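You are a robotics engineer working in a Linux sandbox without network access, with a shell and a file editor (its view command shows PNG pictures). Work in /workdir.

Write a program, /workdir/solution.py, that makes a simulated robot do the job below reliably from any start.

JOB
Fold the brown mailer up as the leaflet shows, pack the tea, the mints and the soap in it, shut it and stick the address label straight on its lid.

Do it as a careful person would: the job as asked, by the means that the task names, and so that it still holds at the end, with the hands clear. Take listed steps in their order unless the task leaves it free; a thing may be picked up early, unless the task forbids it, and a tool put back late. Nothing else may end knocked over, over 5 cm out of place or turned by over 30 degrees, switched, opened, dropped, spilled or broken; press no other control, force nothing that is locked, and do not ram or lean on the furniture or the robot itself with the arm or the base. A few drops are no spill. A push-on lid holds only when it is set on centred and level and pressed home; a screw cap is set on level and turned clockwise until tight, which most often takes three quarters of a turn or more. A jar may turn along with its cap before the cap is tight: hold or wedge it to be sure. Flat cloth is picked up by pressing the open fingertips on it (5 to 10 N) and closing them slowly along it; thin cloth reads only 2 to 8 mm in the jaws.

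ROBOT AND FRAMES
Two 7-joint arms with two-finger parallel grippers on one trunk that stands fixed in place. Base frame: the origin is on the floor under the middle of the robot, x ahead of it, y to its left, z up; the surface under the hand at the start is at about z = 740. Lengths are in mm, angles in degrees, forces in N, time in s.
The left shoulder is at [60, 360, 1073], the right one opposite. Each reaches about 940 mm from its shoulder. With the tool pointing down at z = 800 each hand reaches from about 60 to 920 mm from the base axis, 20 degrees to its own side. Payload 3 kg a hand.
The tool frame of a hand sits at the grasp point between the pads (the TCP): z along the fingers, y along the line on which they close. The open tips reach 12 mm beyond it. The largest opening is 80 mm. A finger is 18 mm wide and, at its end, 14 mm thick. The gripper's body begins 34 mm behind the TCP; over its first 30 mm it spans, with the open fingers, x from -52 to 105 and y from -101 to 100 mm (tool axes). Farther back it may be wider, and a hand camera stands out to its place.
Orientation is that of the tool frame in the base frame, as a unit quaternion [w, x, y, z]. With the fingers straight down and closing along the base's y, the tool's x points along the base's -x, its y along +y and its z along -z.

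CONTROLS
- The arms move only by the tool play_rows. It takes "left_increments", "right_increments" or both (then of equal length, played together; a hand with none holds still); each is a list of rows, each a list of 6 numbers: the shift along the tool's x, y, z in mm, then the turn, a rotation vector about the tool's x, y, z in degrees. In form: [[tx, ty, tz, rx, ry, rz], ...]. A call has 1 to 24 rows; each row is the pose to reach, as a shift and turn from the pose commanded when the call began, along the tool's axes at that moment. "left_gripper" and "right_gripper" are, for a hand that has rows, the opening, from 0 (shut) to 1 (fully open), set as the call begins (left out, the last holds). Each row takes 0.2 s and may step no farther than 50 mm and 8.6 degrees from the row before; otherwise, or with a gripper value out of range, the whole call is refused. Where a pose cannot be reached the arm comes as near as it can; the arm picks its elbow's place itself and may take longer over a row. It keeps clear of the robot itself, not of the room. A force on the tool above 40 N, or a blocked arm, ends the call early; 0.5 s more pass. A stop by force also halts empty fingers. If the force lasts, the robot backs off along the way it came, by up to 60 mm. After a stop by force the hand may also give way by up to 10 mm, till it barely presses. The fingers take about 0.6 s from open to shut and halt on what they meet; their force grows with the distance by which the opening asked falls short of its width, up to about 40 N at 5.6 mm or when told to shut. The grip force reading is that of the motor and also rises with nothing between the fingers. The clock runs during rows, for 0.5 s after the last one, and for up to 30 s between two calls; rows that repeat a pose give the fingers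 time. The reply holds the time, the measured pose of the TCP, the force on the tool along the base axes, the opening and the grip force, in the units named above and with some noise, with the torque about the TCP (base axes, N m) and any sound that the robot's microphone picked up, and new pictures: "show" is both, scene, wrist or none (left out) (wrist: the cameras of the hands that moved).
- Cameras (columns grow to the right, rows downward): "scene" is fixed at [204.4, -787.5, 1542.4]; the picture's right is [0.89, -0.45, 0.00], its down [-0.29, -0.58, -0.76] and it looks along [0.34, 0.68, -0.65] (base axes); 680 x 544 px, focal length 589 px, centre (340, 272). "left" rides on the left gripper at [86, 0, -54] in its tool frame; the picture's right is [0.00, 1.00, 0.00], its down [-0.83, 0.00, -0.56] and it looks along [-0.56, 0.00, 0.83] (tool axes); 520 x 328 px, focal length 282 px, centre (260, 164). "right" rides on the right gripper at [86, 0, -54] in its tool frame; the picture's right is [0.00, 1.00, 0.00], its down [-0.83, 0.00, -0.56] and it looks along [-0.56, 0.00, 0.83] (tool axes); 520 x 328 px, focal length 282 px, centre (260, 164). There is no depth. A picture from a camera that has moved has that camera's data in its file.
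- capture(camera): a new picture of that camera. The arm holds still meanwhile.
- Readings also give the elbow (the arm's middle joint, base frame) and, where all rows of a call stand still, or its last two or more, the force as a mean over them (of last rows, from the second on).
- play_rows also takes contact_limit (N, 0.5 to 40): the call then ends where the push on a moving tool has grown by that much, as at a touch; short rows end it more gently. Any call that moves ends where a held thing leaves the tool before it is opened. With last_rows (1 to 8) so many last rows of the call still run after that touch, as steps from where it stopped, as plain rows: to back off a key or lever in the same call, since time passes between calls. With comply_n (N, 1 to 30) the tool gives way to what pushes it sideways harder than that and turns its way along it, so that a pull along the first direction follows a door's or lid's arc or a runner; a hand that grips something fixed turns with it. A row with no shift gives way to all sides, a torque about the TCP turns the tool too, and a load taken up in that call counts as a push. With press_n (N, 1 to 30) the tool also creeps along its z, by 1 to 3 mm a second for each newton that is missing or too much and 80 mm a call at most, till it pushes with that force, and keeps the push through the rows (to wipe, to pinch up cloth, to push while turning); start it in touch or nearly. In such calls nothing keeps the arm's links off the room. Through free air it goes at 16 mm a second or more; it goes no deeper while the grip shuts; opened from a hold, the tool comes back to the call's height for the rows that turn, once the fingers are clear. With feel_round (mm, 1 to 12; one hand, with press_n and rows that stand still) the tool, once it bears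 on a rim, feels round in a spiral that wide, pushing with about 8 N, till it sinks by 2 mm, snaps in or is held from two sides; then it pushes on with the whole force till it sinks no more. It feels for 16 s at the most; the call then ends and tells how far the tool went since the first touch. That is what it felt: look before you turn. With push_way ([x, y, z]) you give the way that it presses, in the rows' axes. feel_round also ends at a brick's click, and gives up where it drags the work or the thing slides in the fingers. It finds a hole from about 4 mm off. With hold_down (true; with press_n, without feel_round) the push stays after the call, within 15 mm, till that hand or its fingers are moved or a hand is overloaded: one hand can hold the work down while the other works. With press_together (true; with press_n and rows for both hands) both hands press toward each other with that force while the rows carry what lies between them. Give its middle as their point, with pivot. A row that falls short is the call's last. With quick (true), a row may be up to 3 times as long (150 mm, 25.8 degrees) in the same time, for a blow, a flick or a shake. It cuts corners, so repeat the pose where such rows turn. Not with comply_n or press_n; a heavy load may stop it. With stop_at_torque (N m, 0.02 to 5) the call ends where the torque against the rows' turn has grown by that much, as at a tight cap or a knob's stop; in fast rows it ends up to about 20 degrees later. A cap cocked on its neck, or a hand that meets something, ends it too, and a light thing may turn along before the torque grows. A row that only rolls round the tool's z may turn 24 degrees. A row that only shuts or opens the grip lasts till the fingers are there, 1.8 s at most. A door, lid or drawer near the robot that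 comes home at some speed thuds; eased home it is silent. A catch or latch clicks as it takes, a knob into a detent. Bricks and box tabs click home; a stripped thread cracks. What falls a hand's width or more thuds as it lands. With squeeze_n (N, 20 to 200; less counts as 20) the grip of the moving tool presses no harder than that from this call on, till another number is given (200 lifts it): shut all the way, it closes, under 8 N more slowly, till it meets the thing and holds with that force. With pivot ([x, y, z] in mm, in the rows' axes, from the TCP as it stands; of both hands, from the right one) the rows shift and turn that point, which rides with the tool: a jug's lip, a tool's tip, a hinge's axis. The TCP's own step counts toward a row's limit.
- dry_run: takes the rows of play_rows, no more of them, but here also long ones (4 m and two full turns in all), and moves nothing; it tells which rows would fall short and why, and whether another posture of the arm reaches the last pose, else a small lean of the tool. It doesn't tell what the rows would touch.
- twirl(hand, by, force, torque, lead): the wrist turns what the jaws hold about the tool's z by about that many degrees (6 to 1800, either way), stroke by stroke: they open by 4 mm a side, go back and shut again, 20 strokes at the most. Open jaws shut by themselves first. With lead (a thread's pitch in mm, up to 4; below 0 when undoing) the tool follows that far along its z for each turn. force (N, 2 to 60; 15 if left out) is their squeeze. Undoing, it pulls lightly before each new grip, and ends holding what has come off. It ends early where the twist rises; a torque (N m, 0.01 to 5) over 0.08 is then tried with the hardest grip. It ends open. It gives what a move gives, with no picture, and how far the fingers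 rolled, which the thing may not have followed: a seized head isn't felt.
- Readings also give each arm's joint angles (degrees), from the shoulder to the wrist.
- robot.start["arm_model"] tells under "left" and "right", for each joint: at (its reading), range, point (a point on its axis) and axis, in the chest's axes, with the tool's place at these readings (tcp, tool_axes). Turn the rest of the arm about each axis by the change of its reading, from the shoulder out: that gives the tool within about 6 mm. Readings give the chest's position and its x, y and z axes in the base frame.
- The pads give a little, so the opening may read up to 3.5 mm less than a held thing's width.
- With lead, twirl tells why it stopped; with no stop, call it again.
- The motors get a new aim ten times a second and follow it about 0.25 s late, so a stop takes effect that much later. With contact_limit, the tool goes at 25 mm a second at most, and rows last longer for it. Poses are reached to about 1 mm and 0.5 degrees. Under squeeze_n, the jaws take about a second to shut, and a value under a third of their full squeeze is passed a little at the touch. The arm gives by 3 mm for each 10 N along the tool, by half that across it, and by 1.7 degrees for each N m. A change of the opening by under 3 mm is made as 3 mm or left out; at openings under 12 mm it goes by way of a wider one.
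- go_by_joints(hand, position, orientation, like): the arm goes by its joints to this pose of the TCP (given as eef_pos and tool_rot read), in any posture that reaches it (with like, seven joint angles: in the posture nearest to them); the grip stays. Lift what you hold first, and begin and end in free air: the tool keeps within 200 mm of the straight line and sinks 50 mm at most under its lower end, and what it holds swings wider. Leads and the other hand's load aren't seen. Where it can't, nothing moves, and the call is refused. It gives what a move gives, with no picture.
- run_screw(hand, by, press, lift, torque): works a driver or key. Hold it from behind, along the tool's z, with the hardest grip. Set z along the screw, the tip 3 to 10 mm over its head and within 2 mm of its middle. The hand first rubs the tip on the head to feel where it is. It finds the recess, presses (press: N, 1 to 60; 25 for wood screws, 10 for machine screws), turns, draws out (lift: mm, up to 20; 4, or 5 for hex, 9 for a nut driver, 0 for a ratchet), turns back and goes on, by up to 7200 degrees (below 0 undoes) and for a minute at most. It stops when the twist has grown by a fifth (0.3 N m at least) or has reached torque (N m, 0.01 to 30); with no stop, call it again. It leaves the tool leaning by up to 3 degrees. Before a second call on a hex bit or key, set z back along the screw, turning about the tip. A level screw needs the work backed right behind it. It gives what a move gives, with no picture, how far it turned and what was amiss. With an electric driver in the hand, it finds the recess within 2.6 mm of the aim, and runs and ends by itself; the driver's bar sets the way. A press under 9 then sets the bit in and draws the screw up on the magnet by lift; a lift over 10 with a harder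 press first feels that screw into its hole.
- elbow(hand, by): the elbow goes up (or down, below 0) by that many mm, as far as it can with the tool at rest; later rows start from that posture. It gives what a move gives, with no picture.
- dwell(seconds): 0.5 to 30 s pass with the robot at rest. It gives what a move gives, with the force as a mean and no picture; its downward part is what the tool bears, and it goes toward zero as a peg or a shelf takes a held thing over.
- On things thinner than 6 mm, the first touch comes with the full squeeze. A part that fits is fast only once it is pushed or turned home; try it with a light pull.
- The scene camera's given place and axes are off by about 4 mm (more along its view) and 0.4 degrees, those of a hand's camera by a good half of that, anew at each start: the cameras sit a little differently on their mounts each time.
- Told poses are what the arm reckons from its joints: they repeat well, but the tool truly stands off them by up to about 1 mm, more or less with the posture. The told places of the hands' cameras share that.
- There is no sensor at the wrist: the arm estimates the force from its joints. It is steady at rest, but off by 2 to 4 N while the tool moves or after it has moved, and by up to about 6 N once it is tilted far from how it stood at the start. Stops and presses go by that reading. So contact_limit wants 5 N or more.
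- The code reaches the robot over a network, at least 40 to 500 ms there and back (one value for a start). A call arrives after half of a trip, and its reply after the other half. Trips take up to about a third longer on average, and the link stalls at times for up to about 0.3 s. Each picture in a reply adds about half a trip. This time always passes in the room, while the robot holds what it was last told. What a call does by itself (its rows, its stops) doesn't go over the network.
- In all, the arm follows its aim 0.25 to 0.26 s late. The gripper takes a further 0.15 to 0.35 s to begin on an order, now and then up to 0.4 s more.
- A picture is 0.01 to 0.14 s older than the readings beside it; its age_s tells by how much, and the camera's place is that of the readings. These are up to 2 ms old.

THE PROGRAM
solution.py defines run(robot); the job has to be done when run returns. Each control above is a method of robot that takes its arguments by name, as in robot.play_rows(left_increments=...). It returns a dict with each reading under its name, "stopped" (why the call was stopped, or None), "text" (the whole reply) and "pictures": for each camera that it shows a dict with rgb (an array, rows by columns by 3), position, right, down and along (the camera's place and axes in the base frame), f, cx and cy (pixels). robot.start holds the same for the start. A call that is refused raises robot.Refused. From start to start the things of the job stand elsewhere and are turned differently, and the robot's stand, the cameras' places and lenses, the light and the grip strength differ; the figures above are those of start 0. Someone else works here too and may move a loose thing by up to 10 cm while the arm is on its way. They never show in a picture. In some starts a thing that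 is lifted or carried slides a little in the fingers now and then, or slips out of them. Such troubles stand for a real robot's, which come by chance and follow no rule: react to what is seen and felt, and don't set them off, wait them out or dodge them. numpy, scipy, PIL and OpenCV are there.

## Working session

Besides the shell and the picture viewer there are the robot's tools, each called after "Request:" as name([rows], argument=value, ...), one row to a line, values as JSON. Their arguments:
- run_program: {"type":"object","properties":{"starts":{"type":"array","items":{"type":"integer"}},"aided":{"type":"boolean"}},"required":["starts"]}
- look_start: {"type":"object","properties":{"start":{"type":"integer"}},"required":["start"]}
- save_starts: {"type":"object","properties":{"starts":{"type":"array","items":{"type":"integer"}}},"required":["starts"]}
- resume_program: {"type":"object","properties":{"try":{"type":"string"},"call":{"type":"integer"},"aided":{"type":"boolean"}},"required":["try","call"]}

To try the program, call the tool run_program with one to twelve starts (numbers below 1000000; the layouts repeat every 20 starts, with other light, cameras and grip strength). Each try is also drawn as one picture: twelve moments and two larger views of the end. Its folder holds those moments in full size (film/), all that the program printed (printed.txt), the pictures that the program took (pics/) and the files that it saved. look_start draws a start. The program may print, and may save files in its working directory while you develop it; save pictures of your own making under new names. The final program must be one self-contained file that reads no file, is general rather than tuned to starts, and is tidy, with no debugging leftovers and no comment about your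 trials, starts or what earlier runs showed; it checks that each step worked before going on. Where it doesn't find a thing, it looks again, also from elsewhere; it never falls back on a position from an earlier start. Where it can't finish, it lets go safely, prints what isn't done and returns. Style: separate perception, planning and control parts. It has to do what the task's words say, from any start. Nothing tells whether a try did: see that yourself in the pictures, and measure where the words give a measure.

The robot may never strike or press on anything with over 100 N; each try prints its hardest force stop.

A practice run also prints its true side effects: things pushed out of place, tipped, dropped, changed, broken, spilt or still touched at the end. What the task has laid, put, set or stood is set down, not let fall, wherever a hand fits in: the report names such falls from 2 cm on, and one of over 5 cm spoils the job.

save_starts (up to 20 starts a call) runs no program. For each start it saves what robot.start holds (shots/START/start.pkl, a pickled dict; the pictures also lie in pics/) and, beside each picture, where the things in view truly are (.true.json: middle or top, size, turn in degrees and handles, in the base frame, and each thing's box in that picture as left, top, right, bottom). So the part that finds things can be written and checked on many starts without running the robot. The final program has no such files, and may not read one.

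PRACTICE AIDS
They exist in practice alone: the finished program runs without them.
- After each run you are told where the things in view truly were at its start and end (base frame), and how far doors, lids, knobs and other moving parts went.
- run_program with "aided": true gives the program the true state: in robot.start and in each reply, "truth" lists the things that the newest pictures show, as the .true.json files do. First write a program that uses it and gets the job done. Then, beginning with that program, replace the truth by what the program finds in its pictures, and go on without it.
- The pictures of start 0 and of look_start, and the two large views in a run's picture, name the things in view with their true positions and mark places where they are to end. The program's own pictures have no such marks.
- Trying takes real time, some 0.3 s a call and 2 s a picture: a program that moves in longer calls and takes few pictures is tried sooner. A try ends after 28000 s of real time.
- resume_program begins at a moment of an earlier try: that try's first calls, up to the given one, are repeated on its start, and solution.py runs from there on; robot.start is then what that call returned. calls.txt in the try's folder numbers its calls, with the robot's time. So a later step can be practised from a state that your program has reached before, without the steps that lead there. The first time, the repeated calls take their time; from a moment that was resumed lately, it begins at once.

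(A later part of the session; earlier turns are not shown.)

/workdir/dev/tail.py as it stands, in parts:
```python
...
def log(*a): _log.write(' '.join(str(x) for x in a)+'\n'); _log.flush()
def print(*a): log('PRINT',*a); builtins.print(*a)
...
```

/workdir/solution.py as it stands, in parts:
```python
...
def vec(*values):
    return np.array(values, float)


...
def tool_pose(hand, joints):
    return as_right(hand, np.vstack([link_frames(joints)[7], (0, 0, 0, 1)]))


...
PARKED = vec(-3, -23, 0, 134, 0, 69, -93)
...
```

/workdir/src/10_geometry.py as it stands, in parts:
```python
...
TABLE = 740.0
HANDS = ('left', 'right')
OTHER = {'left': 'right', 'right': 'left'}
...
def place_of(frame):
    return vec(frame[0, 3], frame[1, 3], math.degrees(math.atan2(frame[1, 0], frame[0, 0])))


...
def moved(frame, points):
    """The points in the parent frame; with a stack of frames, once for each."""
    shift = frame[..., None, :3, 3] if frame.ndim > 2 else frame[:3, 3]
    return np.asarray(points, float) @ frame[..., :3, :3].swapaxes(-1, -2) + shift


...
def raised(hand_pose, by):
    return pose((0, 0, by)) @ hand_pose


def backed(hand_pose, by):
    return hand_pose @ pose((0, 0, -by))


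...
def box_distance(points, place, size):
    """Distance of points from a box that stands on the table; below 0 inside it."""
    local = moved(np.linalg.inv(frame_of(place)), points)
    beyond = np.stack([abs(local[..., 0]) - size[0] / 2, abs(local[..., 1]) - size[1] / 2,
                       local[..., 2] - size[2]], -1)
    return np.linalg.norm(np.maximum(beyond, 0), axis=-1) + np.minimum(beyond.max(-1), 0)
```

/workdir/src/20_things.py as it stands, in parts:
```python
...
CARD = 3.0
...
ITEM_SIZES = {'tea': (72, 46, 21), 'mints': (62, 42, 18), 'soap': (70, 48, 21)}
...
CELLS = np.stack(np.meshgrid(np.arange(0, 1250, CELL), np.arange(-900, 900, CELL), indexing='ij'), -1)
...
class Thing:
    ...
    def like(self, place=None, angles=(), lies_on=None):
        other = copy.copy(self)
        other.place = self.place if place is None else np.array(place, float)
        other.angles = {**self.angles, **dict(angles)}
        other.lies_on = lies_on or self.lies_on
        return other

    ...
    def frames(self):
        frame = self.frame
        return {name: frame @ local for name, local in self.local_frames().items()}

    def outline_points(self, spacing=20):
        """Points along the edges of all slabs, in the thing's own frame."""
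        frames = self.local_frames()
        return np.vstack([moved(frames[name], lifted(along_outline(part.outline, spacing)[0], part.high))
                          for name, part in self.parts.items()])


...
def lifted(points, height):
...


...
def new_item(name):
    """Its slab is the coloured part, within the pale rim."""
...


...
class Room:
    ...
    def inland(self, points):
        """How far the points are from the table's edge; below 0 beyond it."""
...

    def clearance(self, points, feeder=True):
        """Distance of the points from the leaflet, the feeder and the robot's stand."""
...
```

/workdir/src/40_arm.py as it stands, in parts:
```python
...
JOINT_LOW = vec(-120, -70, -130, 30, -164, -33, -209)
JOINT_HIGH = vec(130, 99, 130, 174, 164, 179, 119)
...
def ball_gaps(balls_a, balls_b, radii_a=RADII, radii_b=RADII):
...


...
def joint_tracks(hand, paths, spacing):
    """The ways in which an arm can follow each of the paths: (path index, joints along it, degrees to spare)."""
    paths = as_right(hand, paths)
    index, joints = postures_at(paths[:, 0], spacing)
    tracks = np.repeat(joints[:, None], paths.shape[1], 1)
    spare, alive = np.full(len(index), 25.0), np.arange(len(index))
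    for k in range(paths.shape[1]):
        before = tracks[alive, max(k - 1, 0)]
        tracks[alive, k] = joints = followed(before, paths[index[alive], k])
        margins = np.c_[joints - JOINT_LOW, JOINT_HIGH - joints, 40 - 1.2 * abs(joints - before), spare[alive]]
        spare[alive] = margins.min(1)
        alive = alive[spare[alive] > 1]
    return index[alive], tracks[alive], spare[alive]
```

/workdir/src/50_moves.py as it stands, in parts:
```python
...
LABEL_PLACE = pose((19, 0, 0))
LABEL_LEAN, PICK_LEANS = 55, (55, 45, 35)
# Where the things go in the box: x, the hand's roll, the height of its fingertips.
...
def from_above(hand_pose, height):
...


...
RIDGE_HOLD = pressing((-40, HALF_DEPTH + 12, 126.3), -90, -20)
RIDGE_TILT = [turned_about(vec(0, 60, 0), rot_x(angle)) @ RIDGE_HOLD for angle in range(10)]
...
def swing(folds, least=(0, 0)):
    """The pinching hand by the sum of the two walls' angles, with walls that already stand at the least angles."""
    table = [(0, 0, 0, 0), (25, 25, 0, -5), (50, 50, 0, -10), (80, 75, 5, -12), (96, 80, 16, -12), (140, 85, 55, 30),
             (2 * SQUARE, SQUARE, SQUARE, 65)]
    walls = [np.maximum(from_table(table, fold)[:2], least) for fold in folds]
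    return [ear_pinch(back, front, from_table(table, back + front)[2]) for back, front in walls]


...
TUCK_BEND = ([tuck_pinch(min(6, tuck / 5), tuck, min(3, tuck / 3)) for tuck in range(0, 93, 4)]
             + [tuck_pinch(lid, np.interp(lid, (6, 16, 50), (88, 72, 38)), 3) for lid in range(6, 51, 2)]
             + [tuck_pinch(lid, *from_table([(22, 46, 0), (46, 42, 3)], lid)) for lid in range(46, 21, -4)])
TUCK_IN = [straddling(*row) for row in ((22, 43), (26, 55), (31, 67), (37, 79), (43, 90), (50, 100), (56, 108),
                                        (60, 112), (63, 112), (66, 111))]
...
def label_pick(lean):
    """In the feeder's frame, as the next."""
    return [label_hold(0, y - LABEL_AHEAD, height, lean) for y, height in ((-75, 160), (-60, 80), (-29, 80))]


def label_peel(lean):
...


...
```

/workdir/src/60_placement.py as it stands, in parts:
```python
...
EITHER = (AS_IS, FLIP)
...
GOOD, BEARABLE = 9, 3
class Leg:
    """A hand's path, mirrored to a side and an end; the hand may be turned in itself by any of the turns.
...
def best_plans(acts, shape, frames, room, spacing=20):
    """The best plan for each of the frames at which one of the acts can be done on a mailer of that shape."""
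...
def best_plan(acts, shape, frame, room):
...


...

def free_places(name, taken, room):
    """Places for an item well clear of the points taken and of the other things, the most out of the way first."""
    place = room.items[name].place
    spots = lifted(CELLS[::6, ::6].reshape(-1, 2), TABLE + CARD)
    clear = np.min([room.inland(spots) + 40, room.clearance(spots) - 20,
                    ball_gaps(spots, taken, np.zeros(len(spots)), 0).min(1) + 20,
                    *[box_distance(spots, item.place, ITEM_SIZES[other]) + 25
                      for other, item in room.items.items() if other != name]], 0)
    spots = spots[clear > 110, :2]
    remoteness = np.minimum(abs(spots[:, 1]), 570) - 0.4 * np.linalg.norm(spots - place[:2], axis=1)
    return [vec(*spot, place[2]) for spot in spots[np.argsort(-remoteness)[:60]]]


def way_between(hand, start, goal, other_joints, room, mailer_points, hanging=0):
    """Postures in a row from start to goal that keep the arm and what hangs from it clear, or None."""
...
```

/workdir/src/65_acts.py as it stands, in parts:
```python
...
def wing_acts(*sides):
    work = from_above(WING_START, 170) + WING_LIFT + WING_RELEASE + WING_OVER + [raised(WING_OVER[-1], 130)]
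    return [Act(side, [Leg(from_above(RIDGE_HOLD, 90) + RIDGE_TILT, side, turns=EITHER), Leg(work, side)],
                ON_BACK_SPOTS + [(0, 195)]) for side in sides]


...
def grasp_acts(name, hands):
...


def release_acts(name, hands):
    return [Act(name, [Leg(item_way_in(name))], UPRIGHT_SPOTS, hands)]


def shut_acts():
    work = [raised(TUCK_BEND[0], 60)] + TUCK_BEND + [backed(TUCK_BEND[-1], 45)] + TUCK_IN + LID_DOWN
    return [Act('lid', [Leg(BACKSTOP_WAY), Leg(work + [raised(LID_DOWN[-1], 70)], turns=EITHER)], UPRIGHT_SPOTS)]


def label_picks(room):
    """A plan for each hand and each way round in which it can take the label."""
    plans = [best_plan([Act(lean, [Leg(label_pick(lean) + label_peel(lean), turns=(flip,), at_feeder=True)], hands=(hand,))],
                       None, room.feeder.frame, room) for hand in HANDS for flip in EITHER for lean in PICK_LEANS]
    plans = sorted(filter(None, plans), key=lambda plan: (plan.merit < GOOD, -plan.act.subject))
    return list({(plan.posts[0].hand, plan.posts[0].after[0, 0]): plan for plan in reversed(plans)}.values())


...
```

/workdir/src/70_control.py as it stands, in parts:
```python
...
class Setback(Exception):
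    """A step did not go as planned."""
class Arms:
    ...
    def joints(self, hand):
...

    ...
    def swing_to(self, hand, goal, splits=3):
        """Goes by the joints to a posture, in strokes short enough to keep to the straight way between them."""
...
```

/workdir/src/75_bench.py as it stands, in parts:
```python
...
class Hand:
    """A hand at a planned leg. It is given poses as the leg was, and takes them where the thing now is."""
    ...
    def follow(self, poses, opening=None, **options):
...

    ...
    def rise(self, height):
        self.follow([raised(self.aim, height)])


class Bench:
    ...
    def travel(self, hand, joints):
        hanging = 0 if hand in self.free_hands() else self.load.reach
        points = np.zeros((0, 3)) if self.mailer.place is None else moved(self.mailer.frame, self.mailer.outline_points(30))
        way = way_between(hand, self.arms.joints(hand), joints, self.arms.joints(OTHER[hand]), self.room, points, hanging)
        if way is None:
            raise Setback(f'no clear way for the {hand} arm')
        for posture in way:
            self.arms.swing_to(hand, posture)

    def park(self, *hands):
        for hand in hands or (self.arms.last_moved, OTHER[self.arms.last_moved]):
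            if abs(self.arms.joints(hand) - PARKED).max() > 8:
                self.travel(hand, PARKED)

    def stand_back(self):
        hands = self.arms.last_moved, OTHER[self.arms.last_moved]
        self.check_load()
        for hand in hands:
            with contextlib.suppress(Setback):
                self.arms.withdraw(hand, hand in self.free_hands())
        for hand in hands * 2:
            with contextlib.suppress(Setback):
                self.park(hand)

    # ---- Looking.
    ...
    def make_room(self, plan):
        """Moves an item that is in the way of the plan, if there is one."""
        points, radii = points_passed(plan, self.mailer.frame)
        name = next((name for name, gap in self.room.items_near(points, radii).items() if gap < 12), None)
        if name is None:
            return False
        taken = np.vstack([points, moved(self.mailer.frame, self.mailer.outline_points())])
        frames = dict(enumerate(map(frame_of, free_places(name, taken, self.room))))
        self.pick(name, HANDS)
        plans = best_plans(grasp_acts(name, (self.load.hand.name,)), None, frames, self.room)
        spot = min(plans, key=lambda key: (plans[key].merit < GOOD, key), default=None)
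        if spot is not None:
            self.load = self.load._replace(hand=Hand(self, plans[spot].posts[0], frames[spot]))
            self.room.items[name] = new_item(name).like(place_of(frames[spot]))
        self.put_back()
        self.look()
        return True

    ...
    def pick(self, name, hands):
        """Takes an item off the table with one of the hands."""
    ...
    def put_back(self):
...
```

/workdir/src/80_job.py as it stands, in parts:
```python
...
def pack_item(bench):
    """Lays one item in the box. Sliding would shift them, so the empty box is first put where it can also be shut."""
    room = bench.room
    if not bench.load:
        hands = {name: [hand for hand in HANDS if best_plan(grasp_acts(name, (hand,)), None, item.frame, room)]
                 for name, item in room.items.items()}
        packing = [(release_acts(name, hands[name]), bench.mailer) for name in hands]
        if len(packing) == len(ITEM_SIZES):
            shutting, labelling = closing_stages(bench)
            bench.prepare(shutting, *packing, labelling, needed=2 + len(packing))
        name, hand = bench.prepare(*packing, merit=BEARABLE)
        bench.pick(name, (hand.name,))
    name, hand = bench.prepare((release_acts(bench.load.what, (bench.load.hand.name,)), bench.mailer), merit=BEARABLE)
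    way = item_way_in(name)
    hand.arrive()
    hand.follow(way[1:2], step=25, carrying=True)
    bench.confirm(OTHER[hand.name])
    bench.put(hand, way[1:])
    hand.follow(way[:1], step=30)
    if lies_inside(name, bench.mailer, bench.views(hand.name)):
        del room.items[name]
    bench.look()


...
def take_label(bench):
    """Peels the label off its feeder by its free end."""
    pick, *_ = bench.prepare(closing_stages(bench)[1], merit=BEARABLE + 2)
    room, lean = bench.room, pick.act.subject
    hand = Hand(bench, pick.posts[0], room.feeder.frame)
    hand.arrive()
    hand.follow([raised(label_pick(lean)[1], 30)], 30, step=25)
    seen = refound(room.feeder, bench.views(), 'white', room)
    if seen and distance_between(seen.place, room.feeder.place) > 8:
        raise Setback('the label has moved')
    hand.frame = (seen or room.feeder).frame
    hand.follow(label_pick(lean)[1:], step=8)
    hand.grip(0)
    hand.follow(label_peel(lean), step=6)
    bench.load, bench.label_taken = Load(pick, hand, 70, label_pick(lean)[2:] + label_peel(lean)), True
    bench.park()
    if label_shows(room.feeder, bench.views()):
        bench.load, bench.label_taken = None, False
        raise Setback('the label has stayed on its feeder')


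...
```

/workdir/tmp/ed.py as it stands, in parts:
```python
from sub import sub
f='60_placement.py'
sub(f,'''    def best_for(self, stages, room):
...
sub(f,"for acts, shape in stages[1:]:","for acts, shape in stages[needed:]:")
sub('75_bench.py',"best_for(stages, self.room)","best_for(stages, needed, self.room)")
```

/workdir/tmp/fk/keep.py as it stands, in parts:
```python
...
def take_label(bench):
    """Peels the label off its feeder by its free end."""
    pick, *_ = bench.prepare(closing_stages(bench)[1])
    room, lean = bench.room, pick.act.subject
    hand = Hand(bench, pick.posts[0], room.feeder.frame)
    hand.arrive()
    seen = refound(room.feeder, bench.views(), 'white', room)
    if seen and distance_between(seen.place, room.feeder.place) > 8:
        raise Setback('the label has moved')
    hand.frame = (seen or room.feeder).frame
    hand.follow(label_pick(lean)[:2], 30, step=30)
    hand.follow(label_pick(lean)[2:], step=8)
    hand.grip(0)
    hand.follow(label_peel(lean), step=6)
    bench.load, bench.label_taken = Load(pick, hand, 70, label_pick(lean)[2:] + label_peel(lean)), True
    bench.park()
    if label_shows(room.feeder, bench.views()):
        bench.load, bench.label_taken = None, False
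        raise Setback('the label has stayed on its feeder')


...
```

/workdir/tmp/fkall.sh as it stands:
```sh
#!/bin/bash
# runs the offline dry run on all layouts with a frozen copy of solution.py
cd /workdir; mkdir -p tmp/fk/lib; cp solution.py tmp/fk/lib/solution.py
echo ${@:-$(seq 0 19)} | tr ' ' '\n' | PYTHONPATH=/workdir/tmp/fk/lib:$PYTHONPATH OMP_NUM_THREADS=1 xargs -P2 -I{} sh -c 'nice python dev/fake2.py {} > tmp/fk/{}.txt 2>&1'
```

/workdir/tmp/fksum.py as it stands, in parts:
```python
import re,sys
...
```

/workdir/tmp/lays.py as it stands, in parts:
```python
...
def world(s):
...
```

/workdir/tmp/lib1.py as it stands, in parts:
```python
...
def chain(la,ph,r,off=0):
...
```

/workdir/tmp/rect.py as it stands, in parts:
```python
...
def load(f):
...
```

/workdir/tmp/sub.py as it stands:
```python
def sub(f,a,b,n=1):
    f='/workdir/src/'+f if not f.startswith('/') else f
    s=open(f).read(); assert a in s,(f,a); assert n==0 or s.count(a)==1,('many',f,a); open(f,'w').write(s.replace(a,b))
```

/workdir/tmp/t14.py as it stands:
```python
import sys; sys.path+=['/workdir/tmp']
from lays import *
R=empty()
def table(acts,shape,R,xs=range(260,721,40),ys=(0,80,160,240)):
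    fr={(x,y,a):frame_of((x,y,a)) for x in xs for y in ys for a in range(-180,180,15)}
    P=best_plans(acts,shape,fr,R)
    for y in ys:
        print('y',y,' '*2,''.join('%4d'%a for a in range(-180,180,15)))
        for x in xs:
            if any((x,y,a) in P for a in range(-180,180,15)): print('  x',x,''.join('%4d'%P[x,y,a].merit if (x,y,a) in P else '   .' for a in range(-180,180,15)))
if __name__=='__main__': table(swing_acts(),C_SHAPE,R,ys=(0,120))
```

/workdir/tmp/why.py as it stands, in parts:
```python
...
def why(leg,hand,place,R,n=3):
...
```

```bash
cd /workdir && cat > tmp/e10.py <<'E'
from sub import sub
sub('50_moves.py',"""[(0, 0, 0, 0), (25, 25, 0, -5), (50, 50, 0, -10), (80, 75, 5, -12), (96,""","""[(0, 0, 0, 24), (25, 25, 0, 22), (50, 50, 0, 4), (80, 75, 5, -9), (96,""")
sub('40_arm.py',"""        margins = np.c_[joints - JOINT_LOW, JOINT_HIGH - joints, 40 - 1.2 * abs(joints - before), spare[alive]]
""","""        stretch = 0.75 * (joints[:, 3] - JOINT_LOW[3])
        margins = np.c_[joints - JOINT_LOW, JOINT_HIGH - joints, stretch, 40 - 1.2 * abs(joints - before), spare[alive]]
""")
sub('75_bench.py',"""        self.pick(name, HANDS)
        plans = best_plans(grasp_acts(name, (self.load.hand.name,)), None, frames, self.room)
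        spot = min(plans, key=lambda key: (plans[key].merit < GOOD, key), default=None)
        if spot is not None:
            self.load = self.load._replace(hand=Hand(self, plans[spot].posts[0], frames[spot]))
            self.room.items[name] = new_item(name).like(place_of(frames[spot]))
        self.put_back()
""","""        plans = best_plans(grasp_acts(name, hands_in_reach(name, self.room)), None, frames, self.room)
        if not plans:
            raise Setback(f'no free place for the {name}')
        spot = min(plans, key=lambda key: (plans[key].merit < GOOD, key))
        hand = Hand(self, plans[spot].posts[0], frames[spot])
        self.pick(name, (hand.name,))
        self.load = self.load._replace(hand=hand)
        self.room.items[name] = new_item(name).like(place_of(hand.frame))
        self.put_back()
""")
sub('65_acts.py',"""def release_acts(""","""def hands_in_reach(name, room):
    return [hand for hand in HANDS if best_plan(grasp_acts(name, (hand,)), None, room.items[name].frame, room)]


def release_acts(""")
sub('80_job.py',"""        hands = {name: [hand for hand in HANDS if best_plan(grasp_acts(name, (hand,)), None, item.frame, room)]
                 for name, item in room.items.items()}
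        packing = [(release_acts(name, hands[name]), bench.mailer) for name in hands]
""","""        packing = [(release_acts(name, hands_in_reach(name, room)), bench.mailer) for name in room.items]
""")
sub('60_placement.py',"np.argsort(-remoteness)[:60]]","np.argsort(-remoteness)]")
sub('65_acts.py',"""    plans = sorted(filter(None, plans), key=lambda plan: (plan.merit < GOOD, -plan.act.subject))
    return list({(plan.posts[0].hand, plan.posts[0].after[0, 0]): plan for plan in reversed(plans)}.values())
""","""    plans = list(filter(None, plans))
    enough = min(max([plan.merit for plan in plans], default=0) - 2, GOOD)
    return list({(plan.posts[0].hand, plan.posts[0].after[0, 0]): plan for plan in plans if plan.merit > enough}.values())
""")
sub('50_moves.py',"PICK_LEANS = 55, (55, 45, 35)","PICK_LEANS = 55, (35, 45, 55)")
sub('65_acts.py',"TUCK_BEND + [backed(TUCK_BEND[-1], 45)] + TUCK_IN","TUCK_BEND + [backed(TUCK_BEND[-1], 45), backed(TUCK_IN[0], 70)] + TUCK_IN")
E
cd tmp && python e10.py && cd .. && ./dv && cat > dev/fakex.py <<'E'
_w=S.way_between
def wb(*a):
    x=_w(*a)
    if x is None:
        import pickle; pickle.dump((a[:4],a[5:]),open('/workdir/tmp/wb_%s.pkl'%sys.argv[1],'ab')); S.log('   NOWAY',a[0],a[1].round(),a[2].round(),a[3].round(),a[6])
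    return x
S.way_between=wb
E
rm -f tmp/wb_*.pkl; tmp/fkall.sh; python tmp/fksum.py; grep NOWAY tmp/fk/*.txt | cut -c1-200 | head -20
```

```text
0 e25 e25 e>25 e16 W14 S>18 wm22 w15,G U23 p>22,15,15 p25,25 p25,25 L22 t17 k17 real=18
1 e25 e25 em>14 e10 W13 S>14 w18 w>21 U21 p17,22,22 p20,20 p23,23 L17 t17 k17 real=19
2 e11 e>25 e16 e14 Wmmm>10 S>m13 w>20 w>19 U25 p>17,17,17 p17,17 p16,16 L17 t! t! t! real=60
3 e5 emm>25 e25 e12 W>13 S>16 w14 w10,G U16 p>13,25,25 p25,25 p19,19 L13 t17 k17 real=46
4 e25 em>19 e19 e25 W10 S>20 w17 w11 U18 p>13,25,25 p25,25 p25,25 L13 t17 k17 real=19
5 e23 e25 e14 e13 Wmm>14 S>16 w14 w10,G U16 p>16,23,23 p16,16 p23,23,! p23 L16 t17 k17 real=29
6 e12 e10 em>24 e13 W>12 S12 w9 w>15 U19 p>15,25,25 p24,24 p25,25,! p25 L15 t17 k17 real=27
7 e19 e25 e18 em>19 W14 S>20 w17 w11 U18 p>19,18,18 p25,25 p25,25 L19 t17 k17 real=18
8 e25 e25 e15 e>15 Wmm>14 S>16 w17 w>15 U13 p>13,25,25 p25,25 p25,25 L13 t! t! t! real=45
9 e25 e15 e>20 e12 W>14 S14 w16 w16 U10 p>16,23,23 p25,25 p23,23 L16 t17 k17 real=27
10 e17 e13 emm! e! e! real=15
11 e13,! e13,! e13,! real=1
12 em! e7 e>19 e25 e21 W>14 S>16 w17,! w>16 U23 p25 p25,25 p25,25 L>15 t17 k17 real=28
13 e17 e14 e12 em! e>20 W>16 S14 w15 w>15,! U19 p>24 p23,23 p23,23 L>16 t17 k17 real=29
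14 e22 e19 e18 em>17 Wm>16 S10 w14 w>21 U21 p>19,19,19 p17,17 p19,19 L19 t17 k17 real=26
15 e25 e16 e10 e>19 W14 S>20 w17 wm11 U18 p>20,25,25 p25,25,! p25 p25,25 L20 t17 k17 real=15
16 e20 e14,!G e12 e>13 W>17 S>16 wm21 w>21 U16 p>18,25,25 p25,25 p25,25 L18 t17 k17 real=33
17 e25 e20 e16 e>23 W12 S>20 w17 w11 U18 p>13,25,25 p25,25 p25,25 L13 t17 k17 real=17
18 e25 e23 em>22 e17 W>16 S>22 w25 w13 U21 p>20,16,16 p13,13 p15,15 L20 t17 k17 real=18
19 e25 e25 e>19 e11 Wm>14 S14 w16 w16 U10 p>16,23,23 p16,16 p23,23 L16 t17 k17 real=21
tmp/fk/12.txt:   NOWAY left [ -64.   66.   90.  148.  -73.   81. -164.] [  76.   26.  -97.  157.   62.   45. -139.] [ -3. -23.   0. 134.   0.  69. -93.] 45
tmp/fk/12.txt:   NOWAY left [-45.  55. 105. 150. -81.  63.  82.] [ -3. -23.   0. 134.   0.  69. -93.] [-19.  61.  83. 106. -56.  93. -69.] 45
tmp/fk/12.txt:   NOWAY left [-45.  55. 105. 150. -81.  63.  82.] [ -3. -23.   0. 134.   0.  69. -93.] [-16.  58.  85.  98. -53.  99. -71.] 45
tmp/fk/13.txt:   NOWAY left [ -81.   62.   92.  154.  -70.   77. -158.] [ 82.  40. -90. 157.  48.  42.  81.] [ -3. -23.   0. 134.   0.  69. -93.] 45
tmp/fk/13.txt:   NOWAY left [-67.  41. 110. 154. -70.  41.  56.] [ -3. -23.   0. 134.   0.  69. -93.] [-12.  65.  80.  91. -57.  96. -65.] 45
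tmp/fk/13.txt:   NOWAY left [-67.  41. 110. 154. -70.  41.  56.] [ -3. -23.   0. 134.   0.  69. -93.] [ -7.  62.  81.  83. -55. 102. -67.] 45
tmp/fk/15.txt:   NOWAY left [  77.   64.  -91.  151.   77.   80. -176.] [-77.  59.  97. 145. -48.  69. -50.] [ -3. -23.   0. 134.   0.  69. -93.] 45
tmp/fk/16.txt:   NOWAY left [104.  56. -62.  96.  33.  46.  52.] [ -3. -23.   0. 134.   0.  69. -93.] [  43.   22.  -12.  115.    2.   44. -163.] 0
tmp/fk/16.txt:   NOWAY left [110.  52. -67.  97.  30.  51.  54.] [ -3. -23.   0. 134.   0.  69. -93.] [  44.   16.  -12.  113.    1.   52. -162.] 0
tmp/fk/5.txt:   NOWAY left [-104.   63.   96.  161.  -75.   78. -182.] [106.  62. -80. 101.  51.  76.  94.] [ -3. -23.   0. 134.   0.  69. -93.] 45
tmp/fk/6.txt:   NOWAY left [ 79.  66. -88. 152.  67.  66.  82.] [-69.  66.  98. 148. -67.  62. -14.] [ -3. -23.   0. 134.   0.  69. -93.] 45
```

```bash
cd /workdir/tmp && cat > t24.py <<'E'
from why import *
np.set_printoptions(suppress=True,linewidth=200)
R,M=world(2); F=R.feeder; R.feeder=None
for lean in(35,20):
  for h in HANDS:
    leg=Leg(label_pick(lean)+label_peel(lean),turns=EITHER); print('lean',lean); why(leg,h,F.place,R,1)
for s in range(20):
    R,M=world(s); print(s,R.feeder.place.round(),[(p.act.subject,p.posts[0].hand[0],int(p.posts[0].after[0,0]),int(p.merit)) for p in label_picks(R)])
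E
python t24.py
```

```text
lean 35
[ 469.5 -400.6  -99. ] left 7
    [ 45.  61.  49.  70. -83.  70.  10.] [ 47.  70.  46.  59. -85.  65.   5.] [('clear', 7, 0), ('q2hi', 27, 3), ('q4lo', 28, 6)]
[ 469.5 -400.6  -99. ] left 7
    [  45.   61.   49.   70.  -83.   70. -170.] [  47.   70.   46.   59.  -85.   65. -175.] [('clear', 7, 0), ('q2hi', 27, 3), ('q4lo', 28, 6)]
lean 35
[ 469.5 -400.6  -99. ] right 7
    [-26. -29.  49. 173. 139.   4. -14.] [-77. -21.  88. 161. 156.  15. -38.] [('q4hi', 0, 0), ('q1jump', 1, 6), ('q5hi', 2, 2)]
[ 469.5 -400.6  -99. ] right 7
    [ -26.  -29.   49.  173.  139.    4. -194.] [ -77.  -21.   88.  161.  156.   15. -218.] [('q7lo', -8, 4), ('q4hi', 0, 0), ('q1jump', 1, 6)]
lean 20
[ 469.5 -400.6  -99. ] left 7
    [ 45.  63.  49.  63. -66.  70.  -2.] [ 49.  74.  46.  48. -67.  68.  -9.] [('q4lo', 12, 6), ('clear', 17, 0), ('q2hi', 24, 3)]
[ 469.5 -400.6  -99. ] left 7
    [  45.   63.   49.   63.  -66.   70. -182.] [  49.   74.   46.   48.  -67.   68. -189.] [('q4lo', 12, 6), ('q7lo', 14, 6), ('clear', 17, 0)]
lean 20
[ 469.5 -400.6  -99. ] right 7
    [ -32.  -14.   21.  158. -160.  -16. -110.] [ -32.    1.   11.  157. -119.   -4. -162.] [('q7jump', -35, 5), ('q5jump', -34, 5), ('q7lo', -25, 6)]
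[ 469.5 -400.6  -99. ] right 7
    [ -32.  -14.   21.  158. -160.  -16.   70.] [ -32.    1.   11.  157. -119.   -4.   18.] [('q7jump', -35, 5), ('q5jump', -34, 5), ('q1jump', -14, 5)]
0 [ 777. -434.  -69.] [(55, 'r', 1, 24), (55, 'r', -1, 21)]
1 [ 690. -226.  -85.] [(55, 'l', 1, 24), (55, 'l', -1, 24), (45, 'r', 1, 20), (45, 'r', -1, 20)]
2 [ 469. -401.  -99.] []
3 [ 657. -276.  -91.] [(55, 'l', 1, 24), (55, 'l', -1, 24), (45, 'r', 1, 19), (45, 'r', -1, 19)]
4 [ 503. -305. -110.] [(55, 'l', 1, 19), (55, 'l', -1, 19), (55, 'r', 1, 12), (55, 'r', -1, 9)]
5 [ 598. -343.  -93.] [(55, 'l', 1, 17), (55, 'l', -1, 23), (45, 'r', 1, 11), (45, 'r', -1, 11)]
6 [ 645. -131.  -84.] [(55, 'l', 1, 24), (55, 'l', -1, 24), (55, 'r', 1, 15), (55, 'r', -1, 15)]
7 [ 570. -446. -109.] [(45, 'r', 1, 10), (45, 'r', -1, 10)]
8 [ 402. -290.  -90.] []
9 [ 573. -411. -125.] [(55, 'l', 1, 17), (55, 'l', -1, 24), (55, 'r', 1, 22), (55, 'r', -1, 19)]
10 [ 492. -310.  -69.] [(35, 'r', 1, 10)]
11 [ 528. -310. -120.] [(55, 'l', 1, 24), (55, 'l', -1, 24), (45, 'r', 1, 16), (45, 'r', -1, 14)]
12 [ 538. -369. -124.] [(55, 'l', 1, 24), (55, 'l', -1, 24), (55, 'r', 1, 15), (55, 'r', -1, 15)]
13 [ 574. -361. -101.] [(55, 'l', 1, 17), (55, 'l', -1, 24), (45, 'r', 1, 9), (45, 'r', -1, 9)]
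14 [ 615. -374.  -80.] [(45, 'r', 1, 16), (45, 'r', -1, 11)]
15 [ 521. -398. -110.] [(55, 'l', 1, 11), (55, 'l', -1, 11), (45, 'r', 1, 9), (45, 'r', -1, 9)]
16 [ 726. -453. -110.] [(55, 'r', 1, 12), (55, 'r', -1, 12)]
17 [ 508. -422. -104.] [(45, 'l', 1, 11), (45, 'l', -1, 11)]
18 [ 693. -258.  -81.] [(55, 'l', 1, 15), (55, 'l', -1, 15), (45, 'r', 1, 18), (45, 'r', -1, 18)]
19 [ 541. -410.  -92.] [(35, 'r', 1, 7), (35, 'r', -1, 7)]
```

```bash
cd /workdir/tmp && cat > t25.py <<'E'
from why import *
import solution as S
np.set_printoptions(suppress=True,linewidth=200,precision=0)
P0=S.PARKED.copy(); ab=S.arm_balls
for idle in([-3,-23,0,134,0,69,-93],[-3,-30,0,110,0,69,-93],[-25,-30,0,115,0,69,-93],[-35,-23,0,134,0,69,-93]):
    S.arm_balls=lambda h,j:ab(h,vec(*idle)[None] if j.shape==(1,7) and (j==P0).all() else j)
    print(idle,tool_pose('right',vec(*idle))[:3,3])
    for s in (2,8,10,17,19,7,14):
        R,M=world(s); print('  ',s,[(p.act.subject,p.posts[0].hand[0],int(p.posts[0].after[0,0]),int(p.merit)) for p in label_picks(R)])
E
python t25.py; grep -v 'not done' fk/10.txt | cut -c1-150 | tail -12
```

```text
[-3, -23, 0, 134, 0, 69, -93] [ 488. -382. 1129.]
   2 []
   8 []
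   10 [(35, 'r', 1, 10)]
   17 [(45, 'l', 1, 11), (45, 'l', -1, 11)]
   19 [(35, 'r', 1, 7), (35, 'r', -1, 7)]
   7 [(45, 'r', 1, 10), (45, 'r', -1, 10)]
   14 [(45, 'r', 1, 16), (45, 'r', -1, 11)]
[-3, -30, 0, 110, 0, 69, -93] [ 519. -384. 1404.]
   2 []
   8 []
   10 [(35, 'r', 1, 10)]
   17 [(45, 'l', 1, 11), (45, 'l', -1, 11)]
   19 [(35, 'r', 1, 7), (35, 'r', -1, 7)]
   7 [(45, 'r', 1, 10), (45, 'r', -1, 10)]
   14 [(45, 'r', 1, 16), (45, 'r', -1, 11)]
[-25, -30, 0, 115, 0, 69, -93] [ 476. -554. 1356.]
   2 []
   8 []
   10 [(35, 'r', 1, 10)]
   17 [(45, 'l', 1, 5), (45, 'l', -1, 5), (35, 'r', 1, 3), (35, 'r', -1, 3)]
   19 [(35, 'r', 1, 7), (35, 'r', -1, 7)]
   7 [(45, 'r', 1, 10), (45, 'r', -1, 10)]
   14 [(45, 'r', 1, 16), (45, 'r', -1, 11)]
[-35, -23, 0, 134, 0, 69, -93] [ 411. -606. 1129.]
   2 []
   8 []
   10 [(35, 'r', 1, 10)]
   17 [(35, 'r', 1, 3), (35, 'r', -1, 3)]
   19 [(35, 'r', 1, 7), (35, 'r', -1, 7)]
   7 [(45, 'r', 1, 10), (45, 'r', -1, 10)]
   14 [(45, 'r', 1, 16), (45, 'r', -1, 11)]
  plan ('ear', 1, -1) lr [345.  65. -68.] merit 17
== fold_ear #21 t=0 real=0
  plan ('ear', -1, 1) rl [345.  65. -68.] merit 13
== fold_ear #42 t=0 real=1
  picked #48 tea left [357. 426.  84.] None None 45
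  picked #60 mints left [ 606.  312. -145.] None None 45
PRINT fold 2 of the ears: no free place for the soap
== fold_ear #68 t=0 real=7
PRINT fold 2 of the ears: no free place for the soap
== fold_ear #68 t=0 real=11
PRINT fold 2 of the ears: no free place for the soap
END #68 t=0 real=15
```

```bash
cd /workdir && cat > tmp/e11.py <<'E'
from sub import sub
sub('50_moves.py',"((-75, 160), (-60, 80), (-29, 80))]","((-35, 150), (-54, 110), (-54, 80), (-29, 80))]")
sub('50_moves.py',"PICK_LEANS = 55, (35, 45, 55)","PICK_LEANS = 55, (27, 35, 45, 55)")
sub('80_job.py',"hand.follow([raised(label_pick(lean)[1], 30)], 30, step=25)","hand.follow(label_pick(lean)[1:2], 30, step=25)")
sub('80_job.py',"hand.follow(label_pick(lean)[1:], step=8)","hand.follow(label_pick(lean)[2:], step=8)")
sub('80_job.py',"label_pick(lean)[2:] + label_peel(lean)), True","label_pick(lean)[3:] + label_peel(lean)), True")
sub('65_acts.py',"Leg(from_above(RIDGE_HOLD, 90) + RIDGE_TILT, side, turns=EITHER)","Leg(from_above(RIDGE_HOLD, 90), side, turns=EITHER, leave=RIDGE_TILT[-1:])")
sub('75_bench.py',"""        self.follow([raised(self.aim, height)])
""","""        with contextlib.suppress(Setback):
            self.follow([raised(self.aim, height)])
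""")
sub('75_bench.py',"""        way = way_between(hand, self.arms.joints(hand), joints, self.arms.joints(OTHER[hand]), self.room, points, hanging)
        if way is None:
            raise Setback(f'no clear way for the {hand} arm')
        for posture in way:
            self.arms.swing_to(hand, posture)

    def park(self, *hands):
        for hand in hands or (self.arms.last_moved, OTHER[self.arms.last_moved]):
            if abs(self.arms.joints(hand) - PARKED).max() > 8:
                self.travel(hand, PARKED)
""","""        for stops in ([joints], [PARKED, joints]):
            ways = [way_between(hand, start, goal, self.arms.joints(OTHER[hand]), self.room, points, hanging)
                    for start, goal in itertools.pairwise([self.arms.joints(hand), *stops])]
            if all(ways):
                for posture in itertools.chain(*ways):
                    self.arms.swing_to(hand, posture)
                return
        raise Setback(f'no clear way for the {hand} arm')

    def park(self, hand=None):
        \"\"\"Takes one arm, or both, to where it is out of the way and its camera sees the table.\"\"\"
        if hand is None:
            first = self.arms.last_moved
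            with contextlib.suppress(Setback):
                self.park(first)
            self.park(OTHER[first])
            self.park(first)
        elif abs(self.arms.joints(hand) - PARKED).max() > 8:
            self.travel(hand, PARKED)
""")
sub('75_bench.py',"""        for hand in hands * 2:
            with contextlib.suppress(Setback):
                self.park(hand)
""","""        with contextlib.suppress(Setback):
            self.park()
""")
sub('60_placement.py',"""def free_places(name, taken, room):
    \"\"\"Places for an item well clear of the points taken and of the other things, the most out of the way first.\"\"\"
    place = room.items[name].place
    spots = lifted(CELLS[::6, ::6].reshape(-1, 2), TABLE + CARD)
    clear = np.min([room.inland(spots) + 40, room.clearance(spots) - 20,
                    ball_gaps(spots, taken, np.zeros(len(spots)), 0).min(1) + 20,
                    *[box_distance(spots, item.place, ITEM_SIZES[other]) + 25
                      for other, item in room.items.items() if other != name]], 0)
    spots = spots[clear > 110, :2]
    remoteness = np.minimum(abs(spots[:, 1]), 570) - 0.4 * np.linalg.norm(spots - place[:2], axis=1)
    return [vec(*spot, place[2]) for spot in spots[np.argsort(-remoteness)]]
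""","""def free_places(name, taken, mailer, room):
    \"\"\"Places for an item clear of the points taken and of the other things, the most out of the way first.\"\"\"
    place = room.items[name].place
    spots = lifted(CELLS[::6, ::6].reshape(-1, 2), TABLE + CARD)
    outline = lifted(moved(mailer.frame, mailer.outline_points())[:, :2], TABLE)
    spare = np.min([room.inland(spots) - 50, room.clearance(spots) - 65,
                    *[ball_gaps(spots, points, np.zeros(len(spots)), gap).min(1) for points, gap in ((taken, 72), (outline, 110))],
                    *[box_distance(spots, item.place, ITEM_SIZES[other]) - 65
                      for other, item in room.items.items() if other != name]], 0)
    worth = abs(spots[:, 1]) + 3 * np.minimum(spare, 25) - 0.4 * np.linalg.norm(spots[:, :2] - place[:2], axis=1)
    return [vec(*spots[i, :2], place[2]) for i in np.argsort(-worth) if spare[i] > 0]
""")
sub('75_bench.py',"""        taken = np.vstack([points, moved(self.mailer.frame, self.mailer.outline_points())])
        frames = dict(enumerate(map(frame_of, free_places(name, taken, self.room))))
""","""        frames = dict(enumerate(map(frame_of, free_places(name, points[points[:, 2] < TABLE + 60], self.mailer, self.room))))
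""")
E
cd tmp && python e11.py && cd .. && ./dv && rm -f tmp/wb_*.pkl; tmp/fkall.sh; python tmp/fksum.py; grep -h PRINT tmp/fk/*.txt | grep -v 'not done' | sort | uniq -c | cut -c1-200 | head -20
```

```text
0 e25 e25 e>25 e16 W14 S>20 wm25 w15 U23 p>22,15,15 p25,25 p25,25 L22 t17 k17 real=18
1 e25 e25 em>14 e10 W13 S>17 w15 w>16 U21 p17,22,22 p20,20 p23,23 L17 t17 k17 real=18
2 e11 e>25 e16 e14 Wmmm>10 S>m15 w>20 w>17 U25 p>17,17,17 p17,17 p16,16 L17 t17 k17 real=37
3 e5 emm>25 e25 e12 W>13 S>13 w12 w9 U15 p>13,25,25 p25,25 p19,19 L13 t17 k17 real=31
4 e25 em>19 e19 e25 W10 S>20 w17 w11 U18 p>13,25,25 p25,25 p25,25 L13 t17 k17 real=19
5 e23 e25 e14 e13 Wmm>14 S>16 w14 w>16 U11 p>16,25,25 p25,25 p25,25 L16 t17 k17 real=35
6 e12 e10 em>24 e13 W>12 S12 w>18 w>14 U24 p>19,22,22 p19,19 p22,22 L19 t17 k17 real=41
7 e19 e25 e18 em>19 W14 S>20 w17 w11 U18 p>19,18,18 p25,25 p25,25 L19 t17 k17 real=20
8 e25 e25 e15 e>15 Wmm>14 S>15 w>13 w>18 U14 p>13,25,25 p25,25 p25,25 L13 t! t! t! real=65
9 e25 e15 e>20 e12 W>14 S14 w>16 w13 U14 p>16,25,25 p25,25 p25,25 L16 t17 k17 real=44
10 e17 e13 emmm>25 e13 W>8 S>14 w11 w>4 U24 p>18,25,25 p22,22 p24,24 L18,! L18,! L18,! real=35
11 e13 e12 e11 em>16 W12 S>17 w15 w>16 U21 p17,22,22 p20,20 p23,23 L17 t17 k17 real=19
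12 em7 em>19 e25 e21 Wm>14 S>15 w>16 w13 U14 p>16,25,25 p25,25 p25,25 L16 t17 k17 real=46
13 e17 e14 e12 emm>20 W>16 Sm14 w15 w>14 U17 p>19,22,22 p19,19 p22,22 L19 t17 k17 real=34
14 e22 e19 e18 em>17 Wm>16 S10 w15 w>16 U21 p>19,19,19 p17,17 p19,19 L19 t17 k17 real=30
15 e25 e16 e10 e>19 W14 S>20 w17 wm11 U18 p>20,25,25 p25,25 p25,25 L20 t17 k17 real=18
16 e20 e14 e12 e>13 W>17 S>16 wm16 w>16 U16 p>18,25,25 p25,25 p25,25 L18 t17 k17 real=38
17 e25 e20 e16 e>23 W12 S>20 w17 w11 U18 p>13,25,25 p25,25 p25,25 L13 t17 k17 real=20
18 e25 e23 em>22 e17 W>16 S>21 w25 w17 U23 p>20,16,16 p13,13 p15,15 L20 t17 k17 real=22
19 e25 e25 e>19 e11 Wm>14 S14 w>16 w13 U14 p>16,25,25 p25,25 p25,25 L16 t17 k17 real=40
      3 PRINT shut the lid: out of reach [-102.  -14.  130.  148.   78.   34.  -41.]
      3 PRINT take the label: no place found at which the arms can do the next step
```

```bash
cd /workdir && cat > tmp/e12.py <<'E'
from sub import sub
sub('40_arm.py',"""        stretch = 0.75 * (joints[:, 3] - JOINT_LOW[3])
        margins = np.c_[joints - JOINT_LOW, JOINT_HIGH - joints, stretch, 40 - 1.2 * abs(joints - before), spare[alive]]
        spare[alive] = margins.min(1)
""","""        margins = np.minimum(joints - JOINT_LOW, JOINT_HIGH - joints)
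        # Postures are less certain where the upper arm stands upright, and where the elbow is nearly straight.
        margins[:, (0, 2)] *= (abs(joints[:, 1:2]) / 30).clip(0.4, 1)
        stretch = 0.75 * (joints[:, 3] - JOINT_LOW[3])
        spare[alive] = np.c_[margins, stretch, 40 - 1.2 * abs(joints - before), spare[alive]].min(1)
""")
E
cd tmp && python e12.py && cd .. && ./dv && tmp/fkall.sh 10 2 3 15; python tmp/fksum.py | grep -E '^(10|2|3|15) '; cat lg
```

```text
2 e11 e>25 e16 e14 Wmmm>10 S>m15 w>20 w>17 U25 p>17,17,17 p17,17 p16,16 L17 t17 k17 real=40
3 e5 emm>25 e25 e12 W>13 S>16 w14 w>16 U11 p>16,23,23 p16,16 p25,25 L16 t17 k17 real=53
10 e17 e13 emmm>25 e13 W>8 S>14 w11 w>4 U24 p>18,25,25 p22,22 p24,24 L18,! L18,! L18,! real=34
15 e25 e16 e10 e>19 W14 S>20 w17 wm11 U18 p>20,25,25 p25,25 p25,25 L20 t17 k17 real=18
#!/bin/bash
for d in /workdir/runs/$1*/; do echo "--- $(basename $d)"; cut -c1-${2:-200} $d/log.txt; done
```

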